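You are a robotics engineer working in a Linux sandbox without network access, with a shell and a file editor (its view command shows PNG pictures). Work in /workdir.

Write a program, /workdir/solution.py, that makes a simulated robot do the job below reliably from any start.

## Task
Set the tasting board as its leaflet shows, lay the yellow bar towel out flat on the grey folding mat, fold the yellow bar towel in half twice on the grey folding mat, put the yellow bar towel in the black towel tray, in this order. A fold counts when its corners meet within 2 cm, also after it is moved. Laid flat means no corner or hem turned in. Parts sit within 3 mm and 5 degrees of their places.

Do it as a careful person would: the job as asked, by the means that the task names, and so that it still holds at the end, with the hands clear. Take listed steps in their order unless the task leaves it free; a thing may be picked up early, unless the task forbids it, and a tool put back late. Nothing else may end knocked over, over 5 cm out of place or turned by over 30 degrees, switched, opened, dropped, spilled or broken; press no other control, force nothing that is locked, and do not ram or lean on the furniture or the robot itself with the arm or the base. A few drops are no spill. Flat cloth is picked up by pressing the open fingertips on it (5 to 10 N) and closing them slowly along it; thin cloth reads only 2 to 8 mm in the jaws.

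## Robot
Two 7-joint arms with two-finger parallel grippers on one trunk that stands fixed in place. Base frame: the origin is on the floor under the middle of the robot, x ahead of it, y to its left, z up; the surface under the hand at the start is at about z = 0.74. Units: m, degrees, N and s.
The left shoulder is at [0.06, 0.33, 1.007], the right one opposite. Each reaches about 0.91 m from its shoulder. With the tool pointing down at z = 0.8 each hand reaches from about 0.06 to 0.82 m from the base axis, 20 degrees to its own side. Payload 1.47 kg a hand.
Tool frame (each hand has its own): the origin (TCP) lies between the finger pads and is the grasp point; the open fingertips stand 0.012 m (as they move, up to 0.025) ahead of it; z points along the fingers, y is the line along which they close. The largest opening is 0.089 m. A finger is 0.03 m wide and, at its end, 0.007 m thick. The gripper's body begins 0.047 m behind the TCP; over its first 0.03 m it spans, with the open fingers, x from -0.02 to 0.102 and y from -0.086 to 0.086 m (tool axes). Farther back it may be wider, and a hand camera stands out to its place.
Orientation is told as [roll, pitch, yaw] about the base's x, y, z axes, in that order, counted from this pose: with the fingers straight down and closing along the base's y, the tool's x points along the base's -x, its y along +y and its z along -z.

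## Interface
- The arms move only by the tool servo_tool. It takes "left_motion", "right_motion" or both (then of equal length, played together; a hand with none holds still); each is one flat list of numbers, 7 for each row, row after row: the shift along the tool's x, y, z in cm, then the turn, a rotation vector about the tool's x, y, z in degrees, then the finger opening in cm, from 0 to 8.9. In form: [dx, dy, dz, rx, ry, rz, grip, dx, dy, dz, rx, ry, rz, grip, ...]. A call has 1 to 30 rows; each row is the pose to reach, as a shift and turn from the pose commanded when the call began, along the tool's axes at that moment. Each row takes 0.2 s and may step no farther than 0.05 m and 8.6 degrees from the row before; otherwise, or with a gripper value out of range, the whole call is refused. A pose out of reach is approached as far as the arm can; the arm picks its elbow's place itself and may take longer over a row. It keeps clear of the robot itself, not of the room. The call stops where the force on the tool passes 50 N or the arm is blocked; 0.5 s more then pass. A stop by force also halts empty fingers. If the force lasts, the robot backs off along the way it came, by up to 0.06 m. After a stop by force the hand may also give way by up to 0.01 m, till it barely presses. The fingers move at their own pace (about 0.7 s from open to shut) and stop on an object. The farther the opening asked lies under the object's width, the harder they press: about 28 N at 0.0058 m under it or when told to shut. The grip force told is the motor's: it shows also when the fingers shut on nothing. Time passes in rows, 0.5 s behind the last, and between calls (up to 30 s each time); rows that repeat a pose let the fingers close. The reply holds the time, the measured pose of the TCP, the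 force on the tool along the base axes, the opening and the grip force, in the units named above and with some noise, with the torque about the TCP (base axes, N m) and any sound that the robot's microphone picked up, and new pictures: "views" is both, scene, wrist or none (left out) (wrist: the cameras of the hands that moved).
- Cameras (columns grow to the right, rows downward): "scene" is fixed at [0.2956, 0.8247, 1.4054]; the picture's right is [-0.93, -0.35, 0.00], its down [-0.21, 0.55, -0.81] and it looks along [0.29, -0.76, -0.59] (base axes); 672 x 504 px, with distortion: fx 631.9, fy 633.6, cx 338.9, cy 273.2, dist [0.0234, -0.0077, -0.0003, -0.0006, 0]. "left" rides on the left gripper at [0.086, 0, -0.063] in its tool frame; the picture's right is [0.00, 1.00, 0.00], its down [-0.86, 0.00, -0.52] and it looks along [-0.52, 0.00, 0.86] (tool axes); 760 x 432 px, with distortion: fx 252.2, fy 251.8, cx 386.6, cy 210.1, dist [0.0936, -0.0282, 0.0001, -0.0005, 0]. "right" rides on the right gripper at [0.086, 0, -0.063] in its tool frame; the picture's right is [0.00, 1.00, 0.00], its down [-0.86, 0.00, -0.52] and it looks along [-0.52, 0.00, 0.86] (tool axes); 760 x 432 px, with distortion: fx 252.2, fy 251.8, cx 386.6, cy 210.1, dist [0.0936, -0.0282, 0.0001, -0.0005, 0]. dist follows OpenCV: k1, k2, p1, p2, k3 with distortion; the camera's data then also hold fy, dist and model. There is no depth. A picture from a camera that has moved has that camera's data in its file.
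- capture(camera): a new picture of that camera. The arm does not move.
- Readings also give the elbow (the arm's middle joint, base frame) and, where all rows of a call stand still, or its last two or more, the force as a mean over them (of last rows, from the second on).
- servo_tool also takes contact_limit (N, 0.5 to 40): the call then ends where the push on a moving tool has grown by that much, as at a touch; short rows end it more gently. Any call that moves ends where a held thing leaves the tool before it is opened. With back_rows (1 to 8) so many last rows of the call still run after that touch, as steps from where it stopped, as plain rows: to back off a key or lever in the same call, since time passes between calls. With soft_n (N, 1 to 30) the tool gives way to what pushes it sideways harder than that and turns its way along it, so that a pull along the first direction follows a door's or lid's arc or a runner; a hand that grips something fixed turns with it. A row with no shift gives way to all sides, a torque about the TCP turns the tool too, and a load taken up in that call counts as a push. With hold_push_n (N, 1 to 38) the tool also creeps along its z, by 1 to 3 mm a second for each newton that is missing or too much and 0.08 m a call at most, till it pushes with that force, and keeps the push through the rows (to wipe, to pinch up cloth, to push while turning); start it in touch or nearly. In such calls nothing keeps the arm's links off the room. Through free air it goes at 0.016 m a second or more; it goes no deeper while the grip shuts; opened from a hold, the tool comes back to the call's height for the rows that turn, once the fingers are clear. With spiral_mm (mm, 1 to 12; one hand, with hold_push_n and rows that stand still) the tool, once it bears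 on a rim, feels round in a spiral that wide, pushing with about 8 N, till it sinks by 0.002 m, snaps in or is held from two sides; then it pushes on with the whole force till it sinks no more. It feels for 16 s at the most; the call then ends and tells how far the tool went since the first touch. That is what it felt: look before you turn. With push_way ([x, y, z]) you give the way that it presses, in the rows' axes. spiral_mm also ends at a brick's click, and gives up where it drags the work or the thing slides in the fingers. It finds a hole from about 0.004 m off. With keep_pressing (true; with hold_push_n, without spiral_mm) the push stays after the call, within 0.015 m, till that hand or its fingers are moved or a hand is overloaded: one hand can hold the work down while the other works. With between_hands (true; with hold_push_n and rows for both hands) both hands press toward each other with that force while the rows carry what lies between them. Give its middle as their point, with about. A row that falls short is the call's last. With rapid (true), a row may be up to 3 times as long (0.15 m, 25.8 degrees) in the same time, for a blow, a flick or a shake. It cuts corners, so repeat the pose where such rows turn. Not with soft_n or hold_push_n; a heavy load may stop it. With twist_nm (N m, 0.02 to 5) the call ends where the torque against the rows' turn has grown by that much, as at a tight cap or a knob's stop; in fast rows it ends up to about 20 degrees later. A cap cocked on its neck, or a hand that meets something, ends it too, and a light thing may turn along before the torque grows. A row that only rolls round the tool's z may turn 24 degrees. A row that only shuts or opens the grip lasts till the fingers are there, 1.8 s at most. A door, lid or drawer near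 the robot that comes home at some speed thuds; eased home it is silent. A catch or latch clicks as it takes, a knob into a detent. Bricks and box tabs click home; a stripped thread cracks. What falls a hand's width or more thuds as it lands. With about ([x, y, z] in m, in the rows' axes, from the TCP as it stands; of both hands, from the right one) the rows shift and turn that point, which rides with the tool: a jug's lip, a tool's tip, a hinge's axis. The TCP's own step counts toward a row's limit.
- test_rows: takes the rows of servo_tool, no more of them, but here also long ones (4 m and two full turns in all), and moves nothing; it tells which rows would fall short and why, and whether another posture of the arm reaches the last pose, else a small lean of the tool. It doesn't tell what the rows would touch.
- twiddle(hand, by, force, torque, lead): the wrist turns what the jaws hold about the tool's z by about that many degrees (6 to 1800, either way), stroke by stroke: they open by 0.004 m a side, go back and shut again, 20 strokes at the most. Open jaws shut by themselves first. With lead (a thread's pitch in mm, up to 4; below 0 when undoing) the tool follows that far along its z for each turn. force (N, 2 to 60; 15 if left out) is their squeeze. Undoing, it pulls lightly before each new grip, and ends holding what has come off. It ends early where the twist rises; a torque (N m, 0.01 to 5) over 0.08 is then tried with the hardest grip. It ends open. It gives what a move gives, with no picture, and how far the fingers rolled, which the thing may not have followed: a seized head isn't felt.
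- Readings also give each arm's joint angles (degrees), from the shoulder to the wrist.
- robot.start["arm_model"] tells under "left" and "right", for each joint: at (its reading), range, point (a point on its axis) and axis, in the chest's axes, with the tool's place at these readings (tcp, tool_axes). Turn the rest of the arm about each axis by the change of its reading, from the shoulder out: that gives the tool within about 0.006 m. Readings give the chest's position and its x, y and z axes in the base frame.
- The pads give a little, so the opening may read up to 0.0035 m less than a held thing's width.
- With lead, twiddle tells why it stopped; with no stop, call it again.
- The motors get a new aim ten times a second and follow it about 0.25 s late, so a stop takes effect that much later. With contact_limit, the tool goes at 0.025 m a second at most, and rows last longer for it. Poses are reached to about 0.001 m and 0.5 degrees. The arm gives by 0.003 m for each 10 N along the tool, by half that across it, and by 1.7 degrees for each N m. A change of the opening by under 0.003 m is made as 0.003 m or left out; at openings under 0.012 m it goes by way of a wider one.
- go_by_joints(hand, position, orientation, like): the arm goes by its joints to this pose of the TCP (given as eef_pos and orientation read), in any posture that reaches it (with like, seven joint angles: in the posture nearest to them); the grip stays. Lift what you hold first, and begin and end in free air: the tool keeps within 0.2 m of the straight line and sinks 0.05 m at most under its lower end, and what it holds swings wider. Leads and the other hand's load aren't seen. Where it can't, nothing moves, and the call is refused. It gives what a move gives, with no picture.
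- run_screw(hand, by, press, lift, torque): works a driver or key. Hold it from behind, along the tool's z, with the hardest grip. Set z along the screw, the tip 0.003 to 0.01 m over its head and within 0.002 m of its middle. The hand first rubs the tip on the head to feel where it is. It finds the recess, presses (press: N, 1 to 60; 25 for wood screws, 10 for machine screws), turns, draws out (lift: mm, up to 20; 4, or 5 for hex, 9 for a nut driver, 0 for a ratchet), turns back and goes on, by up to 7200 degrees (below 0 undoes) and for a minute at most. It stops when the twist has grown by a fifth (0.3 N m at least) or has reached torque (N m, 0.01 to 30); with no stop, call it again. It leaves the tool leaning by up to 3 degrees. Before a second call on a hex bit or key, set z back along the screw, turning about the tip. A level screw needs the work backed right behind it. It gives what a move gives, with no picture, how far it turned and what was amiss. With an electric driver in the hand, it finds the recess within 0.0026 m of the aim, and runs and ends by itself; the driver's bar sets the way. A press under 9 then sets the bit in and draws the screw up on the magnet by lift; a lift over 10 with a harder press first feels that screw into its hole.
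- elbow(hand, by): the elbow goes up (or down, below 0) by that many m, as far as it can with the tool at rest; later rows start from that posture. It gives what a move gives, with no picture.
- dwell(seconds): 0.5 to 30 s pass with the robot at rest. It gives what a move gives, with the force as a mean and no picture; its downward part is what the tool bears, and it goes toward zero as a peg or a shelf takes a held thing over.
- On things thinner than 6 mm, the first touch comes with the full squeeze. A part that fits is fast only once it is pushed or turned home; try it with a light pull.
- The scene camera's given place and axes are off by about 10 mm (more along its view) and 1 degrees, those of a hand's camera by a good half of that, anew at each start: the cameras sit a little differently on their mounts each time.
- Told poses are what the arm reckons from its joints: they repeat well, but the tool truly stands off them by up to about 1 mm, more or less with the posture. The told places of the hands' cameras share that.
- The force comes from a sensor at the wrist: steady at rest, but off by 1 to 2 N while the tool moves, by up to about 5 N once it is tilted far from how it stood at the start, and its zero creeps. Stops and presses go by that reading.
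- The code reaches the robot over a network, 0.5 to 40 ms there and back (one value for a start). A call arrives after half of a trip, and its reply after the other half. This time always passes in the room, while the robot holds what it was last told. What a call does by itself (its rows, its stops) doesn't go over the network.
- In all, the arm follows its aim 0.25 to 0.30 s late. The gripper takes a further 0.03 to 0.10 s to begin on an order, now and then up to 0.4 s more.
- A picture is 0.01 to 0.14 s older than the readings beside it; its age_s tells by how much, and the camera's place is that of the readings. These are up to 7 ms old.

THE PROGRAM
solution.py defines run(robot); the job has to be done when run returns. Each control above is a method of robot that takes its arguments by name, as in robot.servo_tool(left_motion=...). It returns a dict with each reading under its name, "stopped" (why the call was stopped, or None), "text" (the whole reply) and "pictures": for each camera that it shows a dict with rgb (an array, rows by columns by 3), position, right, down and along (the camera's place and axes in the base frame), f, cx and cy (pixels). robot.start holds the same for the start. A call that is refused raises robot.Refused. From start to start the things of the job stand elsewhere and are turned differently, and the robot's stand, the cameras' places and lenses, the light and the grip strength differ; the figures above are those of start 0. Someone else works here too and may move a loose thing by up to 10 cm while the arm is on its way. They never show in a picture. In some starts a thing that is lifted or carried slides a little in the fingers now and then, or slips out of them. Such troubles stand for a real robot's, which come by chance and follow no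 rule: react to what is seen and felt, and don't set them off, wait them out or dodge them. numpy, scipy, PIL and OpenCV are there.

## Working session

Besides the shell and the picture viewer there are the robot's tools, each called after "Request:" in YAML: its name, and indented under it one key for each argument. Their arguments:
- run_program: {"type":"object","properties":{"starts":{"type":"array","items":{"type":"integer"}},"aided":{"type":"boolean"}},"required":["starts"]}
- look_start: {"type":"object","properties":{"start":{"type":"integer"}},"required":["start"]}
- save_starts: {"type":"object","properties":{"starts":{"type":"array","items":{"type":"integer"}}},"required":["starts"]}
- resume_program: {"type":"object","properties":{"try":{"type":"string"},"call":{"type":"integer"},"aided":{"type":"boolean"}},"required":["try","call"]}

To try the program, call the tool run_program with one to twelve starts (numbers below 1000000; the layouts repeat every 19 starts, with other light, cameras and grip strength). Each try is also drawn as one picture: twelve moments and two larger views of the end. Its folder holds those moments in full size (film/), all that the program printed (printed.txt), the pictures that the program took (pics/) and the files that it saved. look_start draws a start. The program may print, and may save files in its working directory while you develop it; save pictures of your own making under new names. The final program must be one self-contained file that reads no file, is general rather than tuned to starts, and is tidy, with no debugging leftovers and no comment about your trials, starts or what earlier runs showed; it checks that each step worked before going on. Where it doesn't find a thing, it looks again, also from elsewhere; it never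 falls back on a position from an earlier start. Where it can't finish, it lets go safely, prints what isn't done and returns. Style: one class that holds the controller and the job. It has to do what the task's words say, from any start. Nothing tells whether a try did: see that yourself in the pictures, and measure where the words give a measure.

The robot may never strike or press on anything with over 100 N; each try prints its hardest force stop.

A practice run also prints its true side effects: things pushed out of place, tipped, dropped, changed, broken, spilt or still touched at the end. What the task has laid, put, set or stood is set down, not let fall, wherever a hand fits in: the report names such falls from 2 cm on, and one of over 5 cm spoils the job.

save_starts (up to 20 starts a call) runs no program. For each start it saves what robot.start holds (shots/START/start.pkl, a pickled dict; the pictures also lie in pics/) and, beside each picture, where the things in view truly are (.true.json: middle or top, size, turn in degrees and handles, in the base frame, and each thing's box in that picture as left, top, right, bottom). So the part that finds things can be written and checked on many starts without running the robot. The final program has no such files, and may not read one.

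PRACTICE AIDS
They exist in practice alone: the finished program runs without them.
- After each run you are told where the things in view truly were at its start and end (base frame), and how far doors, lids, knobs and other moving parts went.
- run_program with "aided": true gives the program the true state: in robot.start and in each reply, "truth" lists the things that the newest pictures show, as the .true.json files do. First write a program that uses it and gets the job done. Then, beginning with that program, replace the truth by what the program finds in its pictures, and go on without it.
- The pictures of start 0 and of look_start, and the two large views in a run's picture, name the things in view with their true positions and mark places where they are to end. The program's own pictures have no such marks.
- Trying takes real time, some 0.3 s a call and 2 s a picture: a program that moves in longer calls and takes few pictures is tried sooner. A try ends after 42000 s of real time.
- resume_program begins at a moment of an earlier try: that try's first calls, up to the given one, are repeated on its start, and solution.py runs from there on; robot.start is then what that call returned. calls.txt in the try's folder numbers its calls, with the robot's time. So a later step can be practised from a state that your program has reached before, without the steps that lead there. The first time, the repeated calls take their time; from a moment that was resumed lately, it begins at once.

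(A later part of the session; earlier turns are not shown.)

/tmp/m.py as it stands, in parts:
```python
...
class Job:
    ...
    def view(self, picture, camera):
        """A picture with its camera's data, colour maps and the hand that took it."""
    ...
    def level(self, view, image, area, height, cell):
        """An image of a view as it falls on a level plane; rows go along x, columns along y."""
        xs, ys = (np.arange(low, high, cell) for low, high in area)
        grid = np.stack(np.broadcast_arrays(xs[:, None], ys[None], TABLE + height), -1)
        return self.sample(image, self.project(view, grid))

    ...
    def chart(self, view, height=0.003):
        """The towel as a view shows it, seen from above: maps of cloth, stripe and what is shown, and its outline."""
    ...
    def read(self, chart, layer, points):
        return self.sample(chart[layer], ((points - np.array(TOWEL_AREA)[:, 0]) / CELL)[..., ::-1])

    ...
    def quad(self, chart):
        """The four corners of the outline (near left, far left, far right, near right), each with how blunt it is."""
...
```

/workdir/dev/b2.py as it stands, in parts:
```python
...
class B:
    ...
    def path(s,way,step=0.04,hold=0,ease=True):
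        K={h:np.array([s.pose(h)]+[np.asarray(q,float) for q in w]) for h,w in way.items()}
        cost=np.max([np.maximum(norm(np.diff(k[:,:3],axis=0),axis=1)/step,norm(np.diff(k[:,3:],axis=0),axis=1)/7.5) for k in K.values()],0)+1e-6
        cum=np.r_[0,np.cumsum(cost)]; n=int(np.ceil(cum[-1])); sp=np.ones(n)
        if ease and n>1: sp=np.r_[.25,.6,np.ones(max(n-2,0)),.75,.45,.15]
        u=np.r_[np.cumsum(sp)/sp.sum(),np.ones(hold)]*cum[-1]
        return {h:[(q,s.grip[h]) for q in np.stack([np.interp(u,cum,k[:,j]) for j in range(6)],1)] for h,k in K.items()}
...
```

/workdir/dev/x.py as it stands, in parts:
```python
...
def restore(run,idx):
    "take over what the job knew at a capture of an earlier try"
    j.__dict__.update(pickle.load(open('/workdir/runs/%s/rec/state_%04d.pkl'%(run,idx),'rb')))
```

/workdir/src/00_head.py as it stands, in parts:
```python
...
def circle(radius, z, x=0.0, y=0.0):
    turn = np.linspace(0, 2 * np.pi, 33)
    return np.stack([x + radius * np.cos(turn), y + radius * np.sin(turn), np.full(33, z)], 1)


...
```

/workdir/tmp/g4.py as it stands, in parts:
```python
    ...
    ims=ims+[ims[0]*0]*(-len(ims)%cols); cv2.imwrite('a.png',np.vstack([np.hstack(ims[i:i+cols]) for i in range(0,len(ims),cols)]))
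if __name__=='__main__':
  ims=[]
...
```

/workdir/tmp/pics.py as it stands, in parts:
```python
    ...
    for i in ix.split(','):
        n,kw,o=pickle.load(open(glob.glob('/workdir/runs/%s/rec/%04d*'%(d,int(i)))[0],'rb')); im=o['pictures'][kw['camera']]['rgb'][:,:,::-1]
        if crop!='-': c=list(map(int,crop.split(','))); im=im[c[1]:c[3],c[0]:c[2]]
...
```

View /workdir/tmp/o.png

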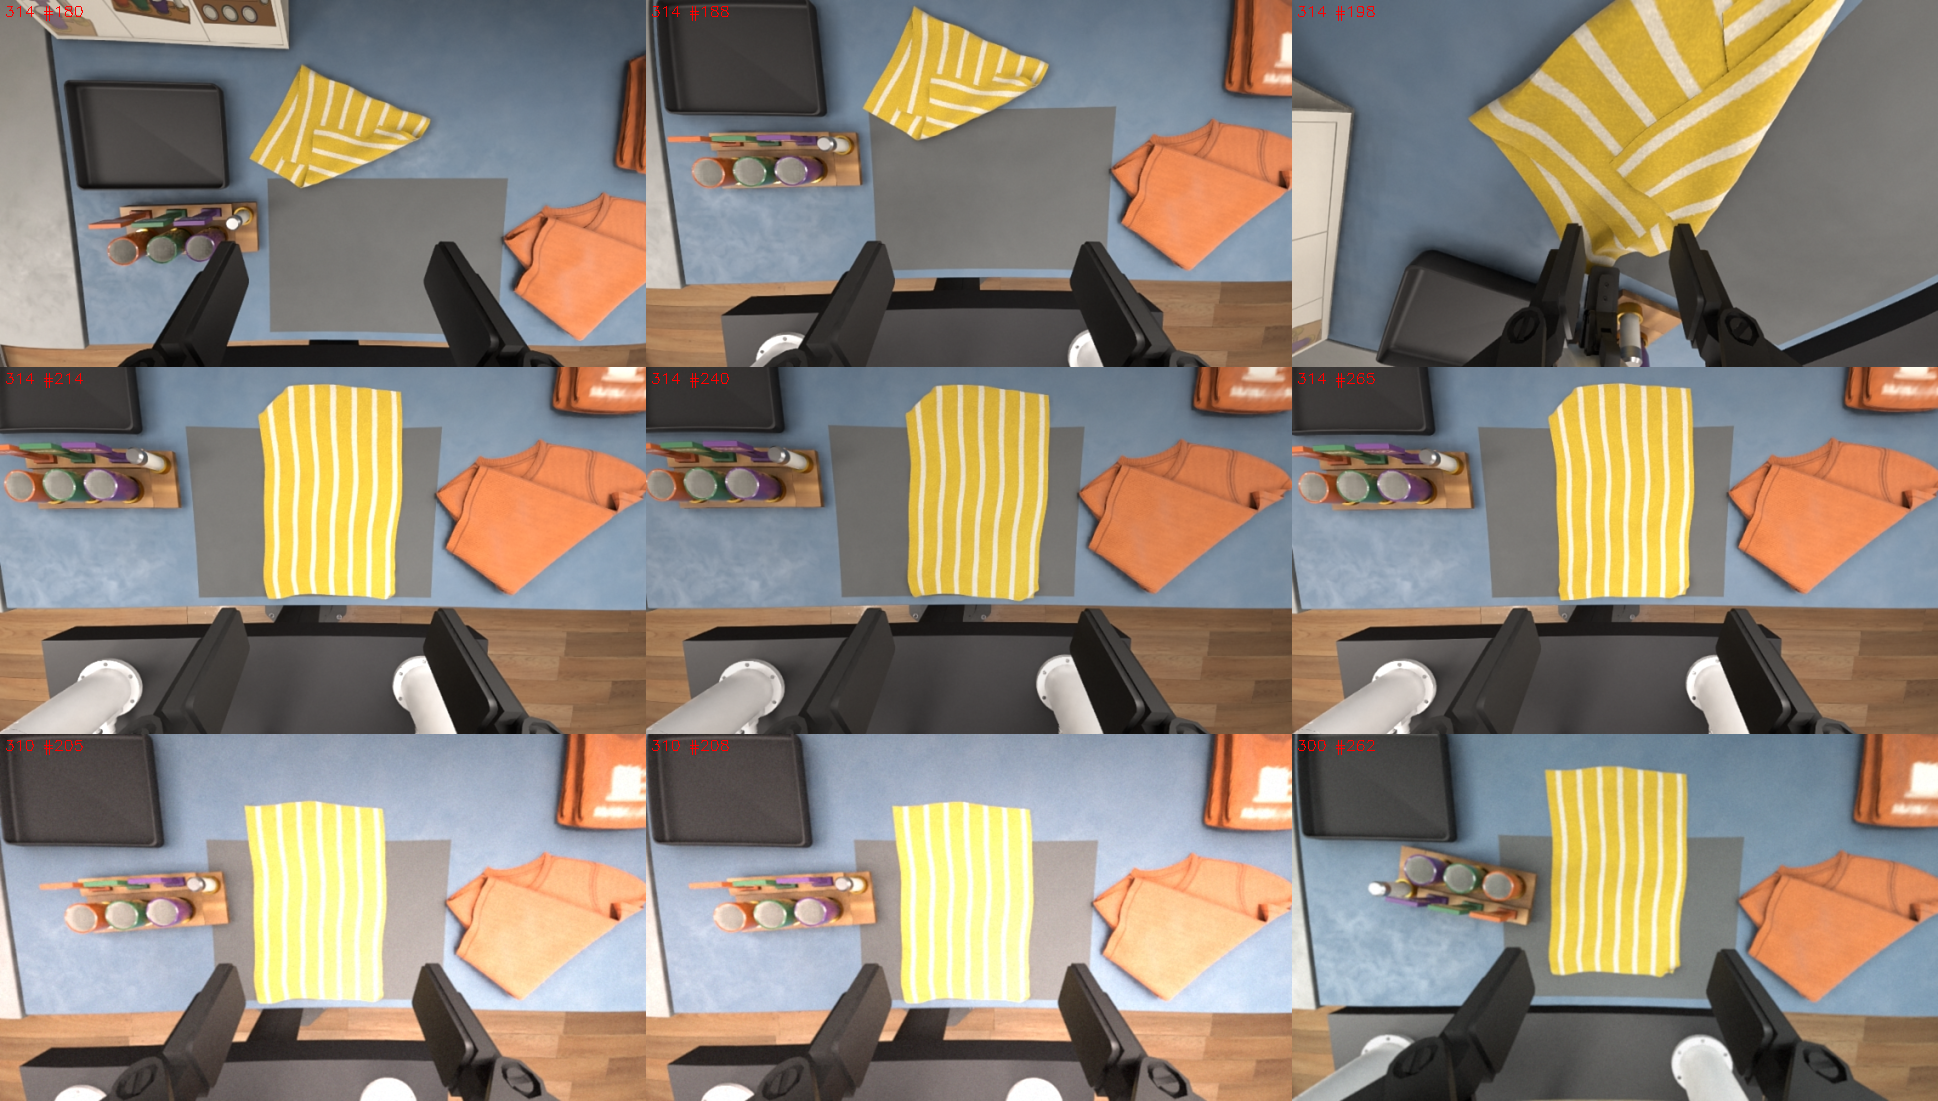

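```bash
cd /workdir; cat dev/dbg.py; cat dev/x.py | head -60; cat tmp/g5.py; sed -n 1,114p src/10_things.py | grep -n -A14 "^CORNER\|^TOWEL_AREA\|^CELL"
```

```text
"Records every call so that a try can be replayed offline."
import pickle, numpy as np, os, glob, traceback, time
np.set_printoptions(precision=3,suppress=True,linewidth=220)
def log(*a):
    with open('log.txt','a') as f: print(*[round(x,3) if isinstance(x,float) else x for x in a],file=f)
class Rec:
    def __init__(s,r):
        s.r=r; s.Refused=r.Refused; s.start=r.start; s.n=0; os.makedirs('rec',exist_ok=True); s.save('start',{},r.start)
    job=None
    def save(s,name,kw,out):
        pickle.dump((name,kw,dict(out)),open('rec/%04d_%s.pkl'%(s.n,name),'wb'))
        if s.job and name=='capture': pickle.dump({k:v for k,v in s.job.__dict__.items() if k not in('robot','reading')},open('rec/state_%04d.pkl'%s.n,'wb'))
        s.n+=1
    def __getattr__(s,name):
        def f(**kw):
            out=getattr(s.r,name)(**kw); s.save(name,kw,out)
            if name=='capture':
                t=[t for t in out.get('truth') or [] if 'towel' in t['name'] and 'own_corners' in t]
                if t:
                    c=np.array(t[0]['own_corners']); d=[np.linalg.norm(c[a]-c[b]) for a,b in ((0,1),(3,2),(0,3),(1,2),(0,2),(1,3))]
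                    t=[str(np.round(c*1000).astype(int).tolist()).replace(' ',''),'top',int(t[0]['top_z']*1000),'open',t[0]['lies_open'],'d',*[int(x*1000) for x in d]]
                log('#%d look'%(s.n-1),kw['camera'],*t)
            elif name=='servo_tool':
                ex=[l for l in out['text'].split('\n') if ':' not in l or len(l)>110]
                if ex and 'as much as was asked' not in ex[0] and 'contact_limit' not in kw: log('#%d !!'%(s.n-1),str(ex)[:300])
            elif name=='test_rows' and 'short' in out['text']: log('#%d test'%(s.n-1),out['text'].replace('\n',' ')[:400])
            return out
        return f
def launch(robot,step=None):
    src=''.join(open(f).read() for f in sorted(glob.glob('/workdir/src/*.py'))); open('main.py','w').write(src)
    g={}; exec(compile(src,'main.py','exec'),g); g['Job'].note=lambda s,*a:log('  t%.0f'%s.reading['time_s'],*a); g['print']=lambda *a:(log('PRINT',*a),print(*a))
    try:
        r=Rec(robot); j=r.job=g['Job'](r)
        if step: step(j,g)
        else: j.run()
    except Exception: log(traceback.format_exc()); raise
def trial(robot,text):
    "Run the text with src and dev/x.py in its namespace; j is the job."
    def step(j,g):
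        g.update(j=j,log=log); exec(compile(open('/workdir/dev/x.py').read(),'x.py','exec'),g); exec(compile(text,'trial','exec'),g)
    launch(robot,step)
# helpers for aided experiments
KNOWN={}
def T(tag='',cam='scene'):
    out=j.robot.r.capture(camera=cam); j.robot.save('capture',{'camera':cam},out)
    for t in out['truth']: KNOWN[t['name']]=t
    t=KNOWN['yellow bar towel']; c=np.array(t['own_corners'])
    d=[norm(c[a]-c[b]) for a,b in ((0,1),(3,2),(0,3),(1,2),(0,2),(1,3))]
    log('#%d %s'%(j.robot.n-1,tag),str(np.round(c*1000).astype(int).tolist()).replace(' ',''),'top',int(t['top_z']*1000),'open',t['lies_open'],'d',*[int(x*1000) for x in d],'w %.1f %.1f'%(j.width(LEFT)*1000,j.width(RIGHT)*1000))
    return c
def gather(spots,span,force):
    "symmetric pinch; spots: hand -> (xy,yaw)"
    P=lambda h,up:aim(spots[h][0],TABLE+tip_length(span)+up,spots[h][1])
    j.move({h:[P(h,.06),P(h,.02)] for h in spots},grip=span)
    for h in spots: j.feel(h,P(h,-.01),2)
    ups={h:round((j.pose(h)[2]-P(h,0)[2])*1000,1) for h in spots}
    widths=span,*np.linspace(span,.013,int(span/.007)),0,0,0
    j.play({h:[(j.told[h].copy(),w) for w in widths] for h in spots},hold_push_n=force)
    j.move({h:[j.shifted(h,up=.008)] for h in spots},rest=1)
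    log('  gather',ups,{h:round(j.width(h)*1000,1) for h in spots})
import glob,os
def pick(first,options):
    "the option for this run, by the number of run folders"
    n=max(int(os.path.basename(d)[:3]) for d in glob.glob('/workdir/runs/[0-9]*'))
    if not os.path.basename(os.getcwd()).startswith('%03d'%n): n+=1
    P=options[(n-first)%len(options)]; log('P',n,P); return P
AWAY={LEFT:aim((.22,.62),1.0,200),RIGHT:REST[RIGHT]}
def ends(c):
    o=np.argsort(c[:,1]); r=c[o[:2],:2].mean(0); l=c[o[2:],:2].mean(0); way=heading(l-r); return l,r,way,unit(way),unit(way+90)
def letgo(hands,w=.035):
    j.move({h:[j.told[h]] for h in hands},grip=w,rest=4)
    j.move({h:[j.shifted(h,up=.08)] for h in hands},pace=.02)
def fold1(c,mat,span=.05,force=6,off=0.,lean=0,inset=.022):
    l,r,way,u,n=ends(c)
    sp={LEFT:(l-inset*u+off*n,way),RIGHT:(r+inset*u+off*n,way-180)}
    j.travel({h:aim(sp[h][0],.86,sp[h][1]) for h in HANDS},clear=.93)
    gather(sp,span,force)
    h=.136-span/2; mid=(l+r)/2; half=norm(l-r)/2-inset
    def st(hand,a,up,le=0): return aim((mat[0]-a,mid[1]+SIDE[hand]*half),.766+up,90*SIDE[hand],(le,0))
    j.move({k:[j.shifted(k,up=h+.01),st(k,-.11,h+.035)] for k in HANDS},pace=.02,rest=3)
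    T('hang1')
    j.move({k:[st(k,-.10,h+.025),st(k,0,h-.02),st(k,.085,.03,lean),st(k,.11,.005,lean)] for k in HANDS},pace=.02,rest=1)
    letgo(HANDS,.03)
    j.travel(AWAY)
    return T('fold1')
def crease(c,inset=.118,force=6):
    l,r,way,u,n=ends(c)
    for k in (.045,.105,.165):
        sp={LEFT:l-k*u+inset*n,RIGHT:r+(.21-k)*u+inset*n}
        j.travel({h:aim(sp[h],.80,way+90 if h==LEFT else way-270) for h in HANDS},clear=.8 if k>.05 else .93,grip=.022)
        for h in HANDS: j.feel(h,aim(sp[h],.75,j.told[h][3]),force)
        j.move({h:[j.shifted(h,up=.04)] for h in HANDS},pace=.02)
    j.travel(AWAY)
    return T('creased')
def fold2(c,mat,inset=.06,span=.056,force=8,off=0.,lean=0,sg=1):
    l,r,way,u,n=ends(c)
    m=(l+r)/2+inset*n+off*u; yaw=way-270
    j.travel({RIGHT:aim(m,.86,yaw)},clear=.9)
    gather({RIGHT:(m,yaw)},span,force)
    h=.205-span/2
    def st(a,up,le=0): return aim((mat[0]-.02,mat[1]+sg*a),.766+up,-180,(0,-le*sg))
from g4 import *
for f in sorted(glob.glob('/workdir/runs/011*/cap_*_f[lo]*.pkl'))[:16]:
    c=pickle.load(open(f,'rb')); T={t['name']:t for t in c['truth']}; b=T['tasting board']; j.board=frame(b['centre'],b['yaw']); j.reading=c['state']; v=j.view(c,'right')
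    n=f[-9:-4]; ch=j.chart(v,{'fold1':.006,'fold2':.01}.get(n,.003)); tips,bl=j.quad(ch); dims={'flat1':(LENGTH,BREADTH),'flat2':(BREADTH,LENGTH),'fold1':(BREADTH/2,LENGTH),'fold2':(BREADTH/2,LENGTH/2)}[n]
    tr=np.array(T['yellow bar towel']['own_corners'])
    print(n,ch['whole'],'blunt',(bl*1000).round(),'misfit',(j.misfit(ch,*dims)*1000).round(),'err',np.array([norm(tr[:,:2]-t,axis=1).min()*1000 for t in tips]).round(),'z',tr[:,2],[round(float(c['score']),2) for c in j.corners(ch)])
    if n=='flat1':
        cs=j.open_corners(ch)
        for a,b in itertools.permutations(range(4),2):
            p=j.pair_plan({LEFT:cs[a],RIGHT:cs[b]})
            if p[0]>0 and f.endswith('102/cap_04_flat1.pkl'): print('   ',a,b,p)
for r in('024_start257',):
    for f in recs(r)[:60:6]:
        n,kw,o=pickle.load(open(f,'rb'))
        if 'right_eef_pos' in o: print(o['right_eef_pos'],o['right_orientation'],o['right_joint angles']); break
c=pickle.load(open(glob.glob('/workdir/runs/011_start83/cap_*_fold2.pkl')[0],'rb'))['state']; print(c['right_eef_pos'],c['right_orientation'],c['right_joint angles'])
100:TOWEL_AREA, CELL = ((0.1, 1.0), (-0.7, 0.6)), 0.002
101-# What lies around a corner of the towel: a map, its mean that counts as wrong and as right, and the lines
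102-# whose greatest mean counts: from, to, and how far across the stripes, all from the end of the outermost stripe.
103:CORNER = [('stripe', 0.4, 0.9, 0.004, 0.03, [0]),
104-          ('stripe', 0.2, 0.7, 0.03, 0.06, [-0.003, 0.003]),
105-          ('stripe', 0.3, 0.8, 0.007, 0.045, [PITCH - 0.002, PITCH + 0.002]),
106-          ('stripe', -0.8, 0.6, 0.01, 0.03, 2 * PITCH + vec(-0.005, 0, 0.005)),
107-          ('stripe', 0.5, 0.1, 0, 0.05, PITCH / 2 + vec(-0.004, 0.004)),
108-          ('stripe', 0.6, 0.15, 0.002, 0.04, [-0.011]),
109-          ('stripe', 0.6, 0.1, -0.009, -0.003, [0]),
110-          ('stripe', 0.6, 0.2, -0.02, -0.008, [PITCH]),
111-          ('stripe', 0.8, 0.45, 0.005, 0.05, np.arange(-0.052, -0.025, 0.004)),
112-          ('cloth', 0.4, 0.8, 0.004, 0.05, [-0.009]),
113-          ('cloth', -0.5, 0.8, 0.055, 0.085, [0]),
114-          ('cloth', 0.6, 0.9, 0.01, 0.07, [0.06])]
```

```bash
cd /workdir; cat src/40_board.py
```

```text
    # ------------------------------------------------------------------ the tasting board

    def seat(self, name):
        return self.board @ frame(PARTS[name][2], z=PARTS[name][0]['floor'])

    def seated(self, name):
        """Whether the part was last seen standing in its place."""
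        if not self.stands(name):
            return False
        offset = np.linalg.inv(self.seat(name)) @ self.parts[name]
        square = PARTS[name][0] is not SIGN or abs(wrap(heading(offset[:2, 0]), 180)) < 4
        return square and norm(offset[:3, 3]) < 0.0028

    def stands(self, name):
        """Whether the part was last seen standing on the table or on the floor of its seat."""
        return name in self.parts and self.parts[name][2, 2] > 1 - 1e-9

    def others(self, name=None):
        """Shapes and poses of all parts but the named one."""
        things = [(PARTS[other][0], pose) for other, pose in self.parts.items() if other != name]
        if self.held and self.held[0] != name:
            things.append((PARTS[self.held[0]][0], self.tool(LEFT) @ self.held[1]))
        return things

    def fit_part(self, views, name, pose, slide=0, hiders=()):
        """Fit an upright part near a pose. A sign is tried at several places along its plate, and turns."""
        shape = PARTS[name][0]
        slack = 0.005, 0.005, 0, 0, 0, 8 * (shape is SIGN)
        best = self.fit(views, shape, pose, slack, slide=slide, hiders=hiders)
        for along, turn in ((0.004, 0), (-0.004, 0), (0, 9), (0, -9), (0.008, 0), (-0.008, 0)):
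            if shape is SIGN and best[1] < 0.8:
                other = self.fit(views, shape, pose @ frame((along, 0), turn, 0), slack, slide=slide, hiders=hiders)
                best = max(best, other, key=lambda fit: fit[1])
        return best

    def fit_board(self, views, slide=0):
        """Bring the board's pose up to date; False if it isn't where it was."""
        pose, share = self.fit(views, BOARD, self.board, (0.01, 0.01, 0, 0, 0, 3), slide=slide, hiders=self.others())
        if share > 0.6:
            self.board = pose
        return share > 0.6

    def look_around(self, xy, yaws):
        """Close views of a place from several sides."""
        views = []
        for yaw in yaws:
            self.travel({LEFT: aim(xy + 0.03 * unit(yaw), 0.92, yaw, -8 * unit(yaw))}, grip=OPEN)
            views.append(self.look(LEFT))
        return views

    def find_board(self, views):
        """Find the board. The first time, it also serves to calibrate the left hand's camera."""
        slack, fits, mount = (0.02, 0.02, 0, 0, 0, 5), [], self.mount[LEFT]
        for (pose, _), flip in itertools.product(self.candidates(views, BOARD, None, 2), (0, 180)):
            fits.append(self.fit(views, BOARD, pose @ frame((0, 0), flip, 0), slack, slide=10, calibrate=self.board is None))
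            self.mount[LEFT] = mount
        pose, share = max(fits, key=lambda fit: fit[1], default=(None, 0))
        if share > 0.3 and self.board is None:
            pose, share = self.calibrate(views + self.look_around(pose[:2, 3], (270, 180, 90)), BOARD, pose, slack)
        if share < (0.65 if self.board is None else 0.42):
            return False
        self.board = pose
        return True

    def find_part(self, views, name):
        shape, colour, _ = PARTS[name]
        if self.coloured(views, name, self.seat(name)):
            pose, share = self.fit_part(views, name, self.seat(name))
            if share > 0.48:
                return pose
        for pose, score in self.candidates(views, shape, colour, 4):
            pose, share = self.fit_part(views, name, pose)
            if share > 0.42 and share * score > 0.22 and self.coloured(views, name, pose):
                return pose
        return None

    def coloured(self, views, name, pose):
        """Whether what stands at a pose has the part's colour."""
        shape, colour, _ = PARTS[name]
        points = carry(pose, np.vstack([clue[2] for clue in shape['clues'][:2]]))

        def amount(kind):
            return sum(self.sample(view[kind] * view['free'], self.project(view, points)).sum() for view in views)
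        rivals = max(amount(other) for other in COLUMNS if other != colour)
        return amount(colour) > max(rivals, 0.12 * amount('free'))

    def survey(self, wanted):
        """Find the board and the parts from above; look from other places too while a wanted one is missing."""
        views = []
        for shift, height in (((0, 0), 1.06), ((0.08, -0.1), 1.04), ((-0.04, 0.05), 1.02), ((0.15, 0), 1.08)):
            views = views[-2:]
            for *xy, yaw in ((0.38, 0.19, 90), (0.45, 0.12, 180), (0.45, 0.38, 180), (0.38, 0.40, 270)):
                self.travel({LEFT: aim(vec(*xy) + shift, height, yaw)}, grip=None if self.held else OPEN)
                views.append(self.look(LEFT))
            if not self.find_board(views):
                continue
            found = {name: self.find_part(views, name) for name in PARTS if not (self.held and self.held[0] == name)}
            self.parts = {name: pose for name, pose in found.items() if pose is not None}
            for name in [name for name in found if name not in self.parts]:
                pose, share = self.search(views, name, PARTS_AREA)
                self.note('search', name, share, pose[:3, 3], pose[:3, 2])
                if share > 0.35:
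                    self.parts[name] = pose
            if self.mat is None:
                self.mat = self.find_flat(views, MAT, 0.55)
            if self.mat is not None and all(name in self.parts for name in wanted):
                return views
        missing = [name for name in wanted if name not in self.parts] + ['board or the mat']
        raise RuntimeError(f'cannot find the {missing[0]}')

    def grips(self, name):
        """The ways to take a part as it stands or lies: tool pose in the part's frame, width, and a bonus."""
        shape, down = PARTS[name][0], -self.parts[name][2, :3]
        if down[2] < -0.8:
            height = shape['hold'] + tip_length(shape['width'])
            return [(matrix(aim((0, 0), height, turn)), shape['width'], 0)
                    for turn in range(0, 360, 180 if shape is SIGN else 10)]
        grips = []
        for (height, width), side, lean in itertools.product(shape['waists'], (1, -1), (0, -25)):
            y = side * np.cross(down, (0, 0, 1))
            if shape is SIGN:
                y, width = (vec(side, 0, 0), width) if abs(down[0]) < 0.7 else (vec(0, side, 0), shape['width'])
            y /= norm(y)
            z = np.cross(np.cross(y, down), y)
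            z /= norm(z)
            grip = np.eye(4)
            grip[:3, :3] = np.c_[np.cross(y, z), y, z] @ Rotation.from_euler('y', lean, degrees=True).as_matrix()
            depth = shape['depth'] + 0.015 * np.sin(np.radians(lean))
            grip[:3, 3] = (0, 0, height) + depth * z - tip_length(width) * grip[:3, 2]
            best = height == shape['waists'][0][0] and grip[2, 0] > 0
            if best or not lean:
                grips.append((grip, width, 0.002 * best - lean * 2e-4))
        return grips

    def room(self, name, tool, opening):
        """The least gap between the open hand and the things around a part, and which thing that is."""
        things = {'board': carry(self.board, BOARD['clues'][0][2])}
        for other in self.parts.keys() - {name}:
            solids = [solid[::1 + len(solid) // 32] for solid in PARTS[other][0]['solids']]
            things[other] = carry(self.parts[other], np.vstack([np.vstack(s + s[:, None]) / 2 for s in solids]))
        tip = tip_length(opening)
        boxes = (-0.015, 0.015, opening / 2 + 0.012, tip), (-0.02, 0.02, opening / 2 + 0.035, tip - 0.05), (0, 0.102, 0.04, -0.047)
        gaps = []
        for other, points in things.items():
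            x, y, z = carry(np.linalg.inv(tool), points).T
            gaps += [(np.max([low - x, x - high, abs(y) - half, z - end], 0).min(), other) for low, high, half, end in boxes]
        return min(gaps)

    def choose_grip(self, name, skip=0):
        """The roomiest grip within reach (or a later one): pose in the part's frame, width, gap and nearest thing."""
        ranked = []
        for grip, width, bonus in self.grips(name):
            middle = easy_yaw(LEFT, self.parts[name][:2, 3])
            pose = unmatrix(self.parts[name] @ grip, middle)
            gap, nearest = self.room(name, matrix(pose), width + PLAY)
            ranked.append((min(gap, 0.015) + bonus * (gap > 0.003) - abs(pose[3] - middle) * 2e-5, pose, grip, width, gap, nearest))
        ranked.sort(key=lambda entry: -entry[0])
        ranked = (ranked * 3)[skip % 3:][:len(ranked)]
        return next((entry for entry in ranked if self.reaches(LEFT, aim(entry[1], 0.93, entry[1][3]), entry[1])), ranked[0])[2:]

    def close_on(self, name, grip, width, short=0.004):
        """From just behind a grip, feel down to it and shut. It may end that much short. Returns whether the part is held."""
        goal = unmatrix(self.parts[name] @ grip, self.told[LEFT][3])
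        if self.feel(LEFT, goal, 3, pace=0.005):
            self.go(LEFT, self.shifted(LEFT, up=0.0007 + tip_length(width) - tip_length(width + PLAY)))
        if norm(self.pose(LEFT)[:3] - goal[:3]) < short:
            self.play({LEFT: [(self.told[LEFT], w) for w in (max(width + 0.004, 0.013), *[max(width - 0.008, 0)] * 3)]})
            if -0.0045 < self.width(LEFT) - width < 0.004:
                in_hand = np.linalg.inv(self.tool(LEFT)) @ self.parts.pop(name)
                in_hand[1, 3] = 0
                self.held = name, in_hand
                return True
        self.go(LEFT, grip=width + PLAY, rest=3)
        return False

    def take_part(self, name):
        """Take a standing part by its top; False if it was gone or the fingers missed it."""
        def above(z, turn=0):
            pose = unmatrix(self.parts[name] @ grip, yaw)
            return aim(pose, z, pose[3] + turn)

        shape = PARTS[name][0]
        grip, width, _, _ = self.choose_grip(name)
        middle = easy_yaw(LEFT, self.parts[name][:2, 3])
        yaw = unmatrix(self.parts[name] @ grip, middle)[3]
        self.travel({LEFT: above(0.88, 50 * np.sign(middle - yaw) * (shape is SIGN))}, clear=0.9, grip=OPEN)
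        views = []
        for last in (False, True):
            views.append(self.look(LEFT))
            pose, share = self.fit_part(views, name, self.parts[name], slide=0 if last else 5)
            self.note('take', name, share, (pose - self.parts[name])[:2, 3] * 1000)
            if share < 0.45 or not self.coloured(views[-1:], name, pose):
                return False
            self.parts[name] = pose
            if not last:
                self.go(LEFT, above(0.875), grip=width + PLAY, rest=2)
                self.go(LEFT, above(pose[2, 3] + shape['height'] + 0.036), rest=1)
        self.go(LEFT, above(self.pose(LEFT)[2]))
        return self.close_on(name, grip, width)

    def take_fallen(self, name, attempt):
        """Take a part that lies or leans, after clearing away a part that is in the way."""
        shape = PARTS[name][0]
        xy = carry(self.parts[name], (0, 0, shape['height'] / 2))[:2]
        views = self.look_around(xy, easy_yaw(LEFT, xy) + vec(110, 0, -110) + 25 * (attempt % 3 - 1))
        pose, share = self.search(views, name, np.c_[xy - 0.07, xy + 0.07])
        self.note('fallen', name, share, pose[:3, 3], pose[:3, 2])
        if share < 0.35:
            return False
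        self.parts[name] = pose
        grip, width, gap, nearest = self.choose_grip(name, attempt)
        self.note('grip', width, gap, nearest, unmatrix(pose @ grip, 180))
        if gap < 0.001 and self.stands(nearest):
            if self.take_part(nearest):
                self.put_aside()
            return False
        behind = unmatrix(pose @ grip @ frame((0, 0), z=-0.05), easy_yaw(LEFT, xy))
        self.travel({LEFT: behind}, grip=width + PLAY)
        return self.close_on(name, grip, width, short=shape['depth'] + 0.002)

    def put_aside(self):
        """Put the held part on a free spot of the mat: standing if the grip allows it, else lying ready for that."""
        name, in_hand = self.held
        shape = PARTS[name][0]
        tilt = np.degrees(np.arctan2(in_hand[0, 2], -in_hand[2, 2]))
        stand = -30 < tilt < 74
        lean = tilt if stand else np.clip(tilt - 90 * np.sign(tilt), -25, 65)
        yaw = 150 if tilt > -30 else -30
        around = np.vstack([carry(self.board, BOARD['clues'][0][2])] + [pose[:3, 3] for pose in self.parts.values()])
        spot = max((vec(self.mat[0, 3] + x, y) for y in np.arange(-0.02, -0.23, -0.02) for x in (0.03, -0.02)),
                   key=lambda spot: min(norm(around[:, :2] - spot, axis=1).min(), 0.16))
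        down = aim(spot, 0, yaw, -lean * unit(yaw))
        down[2] = TABLE - carry(matrix(down) @ in_hand, np.vstack(shape['solids']))[:, 2].min()
        self.note('aside', name, tilt, down)
        if self.travel({LEFT: down + (0, 0, 0.025, 0, 0, 0)}) or self.width(LEFT) > self.grip[LEFT] + 0.003:
            self.feel(LEFT, aim(self.told[LEFT], down[2] - 0.01, yaw, self.told[LEFT][4:]), 2.5, pace=0.003)
            pose = self.tool(LEFT) @ in_hand
            self.parts[name] = frame(pose[:2, 3], heading(pose[:2, 0])) if stand else pose
            self.go(LEFT, grip=max(self.width(LEFT) + PLAY, 0.07), rest=4)
            self.go(LEFT, unmatrix(self.tool(LEFT) @ frame((0, 0), z=-0.06), yaw), pace=0.02)
        self.held = None

    def check_held(self, view):
        """See how the part sits in the fingers now, as it may have slid down; False if it is no longer there."""
        name, in_hand = self.held
        shape = PARTS[name][0]
        if self.width(LEFT) < shape['width'] - 0.005:
            return False
        slack = 0.001, 0.001, 0.001, 0.5, 0.5, 0.5 * (shape is SIGN)
        fits = [self.fit([view], shape, frame((0, 0), z=-drop) @ view['tool'] @ in_hand, slack)
                for drop in np.arange(0, 0.02, 0.002)]
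        pose, share = max([(fits[0][0], fits[0][1] + 0.1)] + fits, key=lambda fit: fit[1])
        self.note('held', name, share, (np.linalg.inv(view['tool']) @ pose - in_hand)[:3, 3] * 1000)
        self.held = name, np.linalg.inv(view['tool']) @ pose
        return True

    def over_seat(self, name, yaw, gap):
        """The hand's pose that holds the part upright with its foot that far over its seat."""
        in_hand = self.held[1]
        part = matrix(aim((0, 0), 0, yaw)) @ in_hand
        turn = heading(part[:2, 0]) - heading(self.board[:2, 0])
        if PARTS[name][0] is SIGN:
            turn -= wrap(turn, 180)
        return unmatrix(self.seat(name) @ frame((0, 0), turn, gap) @ np.linalg.inv(in_hand), yaw)

    def seat_part(self, name):
        """Carry the held part to its place and set it down there; False if it was lost or doesn't go in."""
        shape = PARTS[name][0]
        for attempt in range(5):
            middle = easy_yaw(LEFT, self.seat(name)[:2, 3])
            yaw = middle + wrap(heading(self.board[:2, 0]) - middle, 180)
            over = self.over_seat(name, yaw, shape['rim'] + 0.012)
            far = norm(self.pose(LEFT)[:2] - over[:2]) > 0.006
            self.travel({LEFT: over}, clear=self.over_seat(name, yaw, 0.092)[2] if far else 0)
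            view = self.look(LEFT)
            if not self.check_held(view):
                return False
            if not self.fit_board([view], slide=4):
                self.survey([])
                continue
            self.go(LEFT, self.over_seat(name, yaw, shape['rim'] + 0.004), pace=0.01, rest=1)
            self.go(LEFT, self.over_seat(name, yaw, shape['rim'] + 0.002))
            self.feel(LEFT, self.over_seat(name, yaw, -0.004), 2.5, pace=0.002)
            gap = self.pose(LEFT)[2] - self.over_seat(name, yaw, 0)[2]
            self.note('gap', name, gap * 1000, self.reading['left_force'])
            if gap < 0.45 * shape['rim']:
                self.go(LEFT, grip=shape['width'] + PLAY - 0.002, rest=3)
                self.held, self.parts[name] = None, self.seat(name)
                self.go(LEFT, self.shifted(LEFT, up=0.03), aim(self.told[LEFT], 0.885, self.told[LEFT][3]), pace=0.02)
                return True
        self.put_aside()
        return False

    def set_part(self, name):
        misses = 0
        for _ in range(10):
            if name not in self.parts:
                self.survey([name])
            if self.seated(name):
                return
            if not self.stands(name) or misses % 3 == 2:
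                if self.take_fallen(name, misses):
                    self.put_aside()
                    misses = 0
                    continue
            elif self.take_part(name) and self.seat_part(name):
                self.go(LEFT, grip=OPEN, rest=3)
                view = self.look(LEFT)
                self.parts[name], share = self.fit_part([view], name, self.seat(name))
                self.note('set', name, share, (self.parts[name] - self.seat(name))[:2, 3] * 1000)
                if share > 0.5 and self.fit_board([view]) and self.seated(name):
                    return
            misses += 1
            self.held = None
            self.parts.pop(name, None)
        raise RuntimeError(f'the {name} is not in its place')

    def set_board(self):
        self.survey(PARTS)
        for _ in range(3):
            for name in PARTS:
                self.set_part(name)
            self.survey(PARTS)
            if all(map(self.seated, PARTS)):
                return
        raise RuntimeError('not every part stays in its place')
```

```bash
cd /workdir; cat src/30_see.py
```

```text
    # ------------------------------------------------------------------ pictures

    def look(self, camera):
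        return self.view(self.robot.capture(camera=camera)['pictures'][camera], camera)

    def view(self, picture, camera):
        """A picture with its camera's data, colour maps and the hand that took it."""
        view = dict(picture, camera=camera, tool=self.tool(camera), width=self.width(camera))
        view['axes'] = np.array([picture['right'], picture['down'], picture['along']])
        view['image'] = cv2.GaussianBlur(picture['rgb'].astype(np.float32), (0, 0), 0.7)
        hue, sat, value = cv2.split(cv2.cvtColor(view['image'] / 255, cv2.COLOR_RGB2HSV))
        hue -= 8 * ramp(value, 0.92, 1) * (hue < 36)    # Glare turns orange toward yellow.
        for name, (middle, spread, least) in HUES.items():
            view[name] = ramp(abs(wrap(hue - middle)), 1.5 * spread, spread) * ramp(sat, least / 2, least)
        view['white'] = ramp(sat, 0.24, 0.12) * ramp(value, 0.2, 0.35)
        weakest = view['image'].min(2)
        view['pale'] = view['white'] * ramp(weakest / np.percentile(weakest, 99.8), 0.4, 0.9)
        red, _, blue = cv2.split(view['image'])
        cool = (blue - red) / (blue + red + 30)
        view['blue'] = ramp(cool - np.percentile(cool, 90), -0.11, -0.05)
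        view['dark'] = ramp(value / np.percentile(value, 70), 0.9, 0.4)
        slopes = [cv2.Sobel(view['image'], -1, *way) for way in ((1, 0), (0, 1))]
        view['edge'] = ramp(norm(np.dstack(slopes), axis=2) / 8, 3, 15)
        view['free'] = ~self.shadow(view, [(self.fingers(view['width']), view['tool'])])
        return view

    @staticmethod
    def fingers(width):
        tip = tip_length(width)
        return {'solids': [np.array([(x, side * (width / 2 + y), tip - back)
                                     for back, thick in ((0, 0.007), (0.04, 0.02), (0.075, 0.04))
                                     for x in (-0.015, 0.015) for y in (0, thick)]) for side in (1, -1)]}

    def project(self, view, points, mount=None):
        """Pixels of points of the base frame; mount is the camera's offset from its told place."""
        mount = self.mount[view['camera']] if mount is None else mount
        seen = (np.asarray(points) - view['position']) @ view['axes'].T - mount[3:]
        seen = seen @ cv2.Rodrigues(mount[:3])[0]
        depth = np.maximum(seen[..., 2], 1e-3)
        x, y = seen[..., 0] / depth, seen[..., 1] / depth
        k1, k2, p1, p2, _ = view['dist']
        r2 = np.minimum(x * x + y * y, 3.2)
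        gain = 1 + k1 * r2 + k2 * r2 * r2
        return np.stack([view['f'] * (x * gain + 2 * p1 * x * y + p2 * (r2 + 2 * x * x)) + view['cx'],
                         view['fy'] * (y * gain + p1 * (r2 + 2 * y * y) + 2 * p2 * x * y) + view['cy']], -1)

    @staticmethod
    def sample(image, pixels):
        pixels = np.atleast_2d(pixels).astype(np.float32)
        flat = pixels.ndim == 2
        values = cv2.remap(image.astype(np.float32, copy=False), pixels[None] if flat else pixels,
                           None, cv2.INTER_LINEAR)
        return values[0] if flat else values

    def shadow(self, view, things, margin=3):
        """Mask of the pixels that the given (shape, pose) pairs cover."""
        mask = np.zeros(view['rgb'].shape[:2], np.uint8)
        for shape, pose in things:
            for solid in shape['solids']:
                pixels = np.clip(self.project(view, carry(pose, solid)), -5000, 5000)
                cv2.fillConvexPoly(mask, cv2.convexHull(pixels.round().astype(np.int32)), 1)
        return cv2.dilate(mask, np.ones((2 * margin + 1,) * 2, np.uint8)) > 0

    def outline(self, view, shape, pose):
        """Short pieces (start, end; own frame) of the edges that a shape shows in a view."""
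        def pieces(line):
            counts = np.ceil(norm(np.diff(line, axis=0), axis=1) / shape['step'] + 1e-9).astype(int)
            marks = np.r_[0, np.cumsum(counts)]
            cuts = np.stack([np.interp(np.arange(marks[-1] + 1), marks, column) for column in line.T], 1)
            return np.stack([cuts[:-1], cuts[1:]], 1)

        def outside(edges, covers):
            for j in covers:
                corners = pixels[j][hulls[j]]
                sides = np.roll(corners, -1, 0) - corners
                offsets = self.project(view, carry(pose, edges.mean(1)))[:, None] - corners
                beyond = offsets[..., 0] * sides[:, 1] - offsets[..., 1] * sides[:, 0]
                edges = edges[(beyond > 0.3 * norm(sides, axis=1)).any(1)]
            return edges

        solids = shape['solids']
        pixels = [self.project(view, carry(pose, solid)).astype(np.float32) for solid in solids]
        hulls = [cv2.convexHull(corners, returnPoints=False).ravel() for corners in pixels]
        every = range(len(solids))
        return np.concatenate(
            [outside(pieces(line), [j for j in every if solids[j][0, 2] >= line[0, 2]]) for line in shape['lines']]
            + [outside(pieces(solids[i][np.r_[hulls[i], hulls[i][0]]]), [j for j in every if j != i]) for i in every])

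    def match(self, view, edges, free, reach, slide):
        """For each piece of edge the nearest edge in the picture: its pixel, normal and weight."""
        start, end = self.project(view, edges).transpose(1, 0, 2)
        middle, along = (start + end) / 2, end - start
        normal = along[:, ::-1] * (1, -1) / (norm(along, axis=1, keepdims=True) + 1e-9)
        shown = (self.sample(free, middle) > 0.99) & (norm(along, axis=1) > 0.5)
        shown &= ((middle > 4) & (middle < vec(*free.shape[::-1]) - 5)).all(1)
        if slide and shown.any():
            shifts = np.array(list(itertools.product(range(-slide, slide + 1), repeat=2)))
            spots = middle[shown] + shifts[:, None]
            step = self.sample(view['image'], spots + normal[shown]) - self.sample(view['image'], spots - normal[shown])
            middle = middle + shifts[np.minimum(norm(step, axis=-1), 40).mean(1).argmax()]
        offsets = np.arange(-reach - 1, reach + 1.01, 0.5)
        profile = self.sample(view['image'], middle[:, None] + normal[:, None] * offsets[:, None])
        slope = norm(profile[:, 2:] - profile[:, :-2], axis=-1)
        before, here, after, offsets = slope[:, :-2], slope[:, 1:-1], slope[:, 2:], offsets[2:-2]
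        peak = (here >= before) & (here >= after)
        best = np.arange(len(here)), (np.minimum(here, 30) * peak * np.exp(-(offsets / reach) ** 2)).argmax(1)
        bend = np.minimum(before[best] - 2 * here[best] + after[best], -1e-3)
        offset = offsets[best[1]] + 0.25 * (before[best] - after[best]) / bend * peak[best]
        weight = ramp(here[best], 3, 12) * peak[best]
        return (middle + normal * offset[:, None])[shown], normal[shown], weight[shown], shown

    def fit(self, views, shape, pose, slack, reaches=(4, 3, 2, 2, 1.5), slide=0, hiders=(), calibrate=False):
        """Move a shape till its edges lie on those in the views.

        slack tells how far it may go along and about its own axes (m, degrees). With calibrate, the
        camera's mount is fitted too. Returns the pose and the share of its edges that were found,
        counted in the direction that has fewest.
        """
        def moved(x):
            step = np.eye(4)
            step[:3, :3], step[:3, 3] = cv2.Rodrigues(np.radians(x[3:6]))[0], x[:3]
            return pose @ step

        def misfit(x):
            return np.concatenate([((self.project(view, carry(moved(x), points), x[6:]) - found) * normal).sum(1)
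                                   for view, points, found, normal, _ in matches])

        camera = views[0]['camera']
        frees = [view['free'] & ~self.shadow(view, hiders) for view in views]
        scale = np.r_[slack, np.full(6, 0.01 * calibrate)]
        loose = np.flatnonzero(scale)
        x = np.r_[np.zeros(6), self.mount[camera]]
        for stage, reach in enumerate(reaches):
            matches = []
            for view, free in zip(views, frees):
                edges = self.outline(view, shape, moved(x))
                *found, shown = self.match(view, carry(moved(x), edges), free, reach, slide * (stage == 0))
                matches.append((view, edges[shown].mean(1), *found))
            weight = np.concatenate([m[-1] for m in matches])
            if weight.sum() < 8:
                return pose, 0.0
            for turn in range(3):
                error = misfit(x)
                trust = weight if slide and stage == turn == 0 else weight / (1 + (3 * error / reach) ** 2)
                slopes = np.stack([(misfit(x + 1e-3 * scale * (np.arange(12) == i)) - error) * 1e3 for i in loose], 1)
                x[loose] -= scale[loose] * np.linalg.solve(
                    slopes.T * trust @ slopes + np.eye(len(loose)),
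                    slopes.T * trust @ error + x[loose] / scale[loose])
            self.mount[camera] = x[6:].copy()
        normals = np.concatenate([m[3] for m in matches])
        found = normals.T * (weight * ramp(abs(misfit(x)), 1.2, 0.6)) @ normals
        return moved(x), float(np.linalg.eigvals(np.linalg.solve(normals.T @ normals + np.eye(2), found)).real.min())

    def level(self, view, image, area, height, cell):
        """An image of a view as it falls on a level plane; rows go along x, columns along y."""
        xs, ys = (np.arange(low, high, cell) for low, high in area)
        grid = np.stack(np.broadcast_arrays(xs[:, None], ys[None], TABLE + height), -1)
        return self.sample(image, self.project(view, grid))

    def candidates(self, views, shape, colour, count):
        """The likeliest poses of a thing on the table, by the clues that all views share."""
        area, cell = shape['area'], shape['cell']
        layers = []
        for clue, _, points in shape['clues']:
            seen, shown = (sum(self.level(view, image(view), area, points[0, 2], cell) for view in views)
                           for image in (lambda v: v[colour if clue == 'own' else clue] * v['free'],
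                                         lambda v: v['free']))
            layers.append(seen / np.maximum(shown, min(3, len(views))))
        scores = []
        for turn in shape['turns']:
            score = 0
            for layer, (_, weight, points) in zip(layers, shape['clues']):
                cells = np.round(carry(frame((0, 0), turn), points)[:, :2] / cell).astype(int)
                half = abs(cells).max()
                kernel = np.zeros((2 * half + 1,) * 2, np.float32)
                np.add.at(kernel, tuple((cells + half).T), weight / len(points))
                score = score + cv2.filter2D(layer, -1, kernel)
            scores.append(score)
        best = np.max(scores, 0)
        peaks = np.argwhere((best == ndimage.maximum_filter(best, 11)) & (best > 0.1))
        peaks = sorted(map(tuple, peaks), key=lambda peak: -best[peak])[:count]
        return [(frame(np.array(area)[:, 0] + cell * vec(*peak),
                       shape['turns'][np.argmax([score[peak] for score in scores])]), best[peak])
                for peak in peaks]


    def search(self, views, name, area):
        """Find a part in whatever pose it rests: a swarm of poses drifts toward those that suit its clues.

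        Returns the pose and the share of its edges that were found.
        """
        def amount(clue, points):
            seen = sum(self.sample(layer, self.project(view, points)) for view, layer in zip(views, layers[clue]))
            return seen[..., 0] / np.maximum(seen[..., 1], 2)

        def swarm(places):
            turns = Rotation.from_quat(self.dice.normal(size=(len(places), 4)))
            for spread in np.geomspace(1, 0.06, 14):
                axes = turns.as_matrix()
                feet = places - axes[:, :, 2] * shape['height'] / 2
                lowest = (np.vstack(shape['solids']) @ axes[:, 2].T + feet[:, 2]).min(0) - TABLE
                score = sum(weight * amount(clue, feet[:, None] + points @ axes.transpose(0, 2, 1)).mean(1)
                            for clue, weight, points in shape['body'])
                score -= 30 * np.maximum(abs(lowest - 0.01) - 0.011, 0) + 0.3 * (axes[:, 2, 2] < -0.8)
                order = np.argsort(-score)
                kept = np.repeat(order[:150], 8)
                noise = self.dice.normal(0, spread, (len(kept), 6))
                noise[::8] = 0
                places, turns = places[kept] + 0.008 * noise[:, :3], turns[kept] * Rotation.from_rotvec(0.4 * noise[:, 3:])
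            pose = np.eye(4)
            pose[:3, :3], pose[:3, 3] = axes[order[0]], feet[order[0]]
            return pose, score[order[0]]

        shape, colour, _ = PARTS[name]
        frees = [view['free'] & ~self.shadow(view, self.others(name), 0) for view in views]
        layers = {clue: [np.dstack([view[colour if clue == 'own' else clue] * free, free]) for view, free in zip(views, frees)]
                  for clue, _, _ in shape['body']}
        main = shape['body'][0][0]
        places = self.dice.uniform(*np.array([*area, (TABLE + 0.004, TABLE + 0.05)]).T, (300, 300, 3))
        around = np.mean([amount(main, places + (*0.04 * unit(way), 0)) for way in range(0, 360, 90)], 0)
        places = places.reshape(-1, 3)[np.argsort((around - amount(main, places)).ravel())[:400]]
        found = []
        for _ in range(8):
            near = places[norm(places - places[0], axis=1) < 0.04]
            pose, score = swarm(near[self.dice.integers(len(near), size=3000)])
            pose, share = self.fit(views, {**shape, 'lines': []}, pose, (0.003, 0.003, 0.003, 5, 5, 5 * (shape is SIGN)),
                                   hiders=self.others(name))
            found.append((score * share, pose, share))
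            places = places[np.argsort(norm(places - places[0], axis=1) < 0.015, kind='stable')]
        return max(found, key=lambda entry: entry[0])[1:]

    def find_flat(self, views, shape, least):
        """The pose of the mat or the tray, or None if less than that share of its edges shows."""
        for pose, _ in self.candidates(views, shape, None, 3):
            pose, share = self.fit(views, shape, pose, (0.01, 0.01, 0, 0, 0, 3), hiders=self.others())
            if share > least:
                return pose
        return None

    def calibrate(self, views, shape, pose, slack):
        """Fit a camera's mount along with a shape, from several beginnings. Returns the pose and its share."""
        camera, fits = views[0]['camera'], []
        for first in (12, 5):
            self.mount[camera], moved = np.zeros(6), pose
            for slide in (first, 6, 3):
                moved, share = self.fit(views, shape, moved, slack, slide=slide, hiders=self.others(), calibrate=True)
                fits.append((moved, share, self.mount[camera]))
        pose, share, self.mount[camera] = max(fits, key=lambda fit: fit[1])
        self.note('calibrate', share, self.mount[camera] * 1000)
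        return pose, share
```

```bash
cd /workdir; cat > tmp/ch.py <<'E'
"ch.py out cols dir:idx,idx[:height] ... : charts of recorded views, with the state at that time"
import sys,glob,pickle,cv2,numpy as np
np.set_printoptions(precision=3,suppress=True,linewidth=220)
exec(''.join(open(f).read() for f in sorted(glob.glob('/workdir/src/*.py'))))
Job.note=lambda s,*a:print('  ',*a)
def load(d,i):
    n,kw,o=pickle.load(open(glob.glob('/workdir/runs/%s/rec/%04d*'%(d,int(i)))[0],'rb'))
    j=Job.__new__(Job); j.__dict__.update(pickle.load(open('/workdir/runs/%s/rec/state_%04d.pkl'%(d,int(i)),'rb')))
    k=int(i)
    while True:
        r=pickle.load(open(glob.glob('/workdir/runs/%s/rec/%04d*'%(d,k))[0],'rb'))[2]; k-=1
        if 'right_eef_pos' in r: break
    j.reading=r; t=[t for t in o.get('truth') or [] if 'towel' in t['name'] and 'own_corners' in t]
    return j,j.view(o['pictures'][kw['camera']],kw['camera']),(np.array(t[0]['own_corners']) if t else None)
def draw(j,v,ch,h=.003,tr=None,marks=(),S=2):
    im=j.level(v,v['image'],TOWEL_AREA,h,CELL/S)[:,:,::-1].astype(np.uint8).copy()
    P=lambda p:tuple(int(x) for x in ((np.array(p[:2])-np.array(TOWEL_AREA)[:,0])/CELL*S)[::-1])
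    st=cv2.cvtColor(cv2.resize((ch['stripe']*150+ch['cloth']*100).astype(np.uint8),im.shape[1::-1]),cv2.COLOR_GRAY2BGR)
    for p in ch['rim']: cv2.circle(im,P(p),0,(0,0,255))
    for p in ([] if tr is None else tr): cv2.circle(im,P(p),3,(255,0,0),-1)
    for p in marks: cv2.circle(im,P(p),7,(0,160,0),1)
    c=P(ch['middle']); R=130*S
    return np.hstack([cv2.getRectSubPix(i,(2*R,2*R),c)[::-1,::-1] for i in (im,st)])
def sheet(ims,cols,out):
    H=max(i.shape[0] for i in ims);W=max(i.shape[1] for i in ims); o=np.zeros(((len(ims)+cols-1)//cols*H,cols*W,3),np.uint8)
    for k,i in enumerate(ims): o[k//cols*H:k//cols*H+i.shape[0],k%cols*W:k%cols*W+i.shape[1]]=i
    cv2.imwrite(out,o)
if __name__=='__main__':
    ims=[]
    for a in sys.argv[3:]:
        d,ix,*h=a.split(':'); h=float(h[0]) if h else .003
        for i in ix.split(','):
            j,v,tr=load(d,i); ch=j.chart(v,h); im=draw(j,v,ch,h,tr,[c['tip'] for c in j.quad(ch)]).copy(); cv2.putText(im,d[-3:]+' #'+i,(4,16),0,.5,(0,0,255),1); ims.append(im)
    sheet(ims,int(sys.argv[2]),sys.argv[1])
E
python tmp/ch.py tmp/o.png 2 041_start310:205,208,170 041_start313:241 041_start314:240 041_start300:262
python - <<'E'
import sys; sys.path.insert(0,'/workdir/tmp')
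from ch import *
j,v,tr=load('041_start310',205)
im=j.level(v,v['image'],TOWEL_AREA,.003,CELL)
i=int((.5-.1)/CELL); 
print(im[i,190:340:2].round().astype(int).tolist())
E
```

```text
[[233, 222, 164], [253, 250, 165], [253, 251, 194], [254, 254, 243], [254, 254, 249], [252, 252, 210], [254, 254, 175], [255, 255, 162], [255, 254, 165], [255, 254, 166], [254, 255, 164], [253, 254, 165], [255, 255, 194], [254, 254, 238], [254, 254, 247], [254, 255, 210], [253, 254, 168], [255, 255, 163], [255, 255, 166], [255, 255, 163], [254, 254, 163], [254, 253, 163], [254, 254, 184], [254, 255, 235], [255, 255, 248], [254, 255, 209], [254, 254, 165], [255, 255, 160], [254, 254, 159], [255, 254, 159], [254, 254, 160], [252, 252, 163], [253, 253, 195], [255, 255, 242], [255, 254, 248], [254, 253, 210], [254, 254, 164], [253, 253, 149], [254, 254, 150], [255, 255, 154], [255, 255, 152], [255, 254, 156], [253, 252, 187], [253, 253, 238], [255, 255, 250], [254, 254, 205], [253, 253, 154], [254, 254, 147], [254, 254, 145], [255, 255, 143], [253, 254, 140], [254, 255, 149], [255, 254, 192], [255, 254, 244], [255, 255, 241], [254, 254, 186], [254, 254, 143], [254, 254, 138], [254, 254, 138], [254, 254, 137], [254, 254, 135], [254, 254, 143], [253, 254, 184], [255, 254, 242], [254, 254, 244], [255, 254, 191], [254, 253, 142], [253, 251, 131], [254, 253, 131], [249, 242, 140], [193, 178, 139], [170, 156, 148], [173, 158, 152], [171, 157, 152], [167, 152, 149]]
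```

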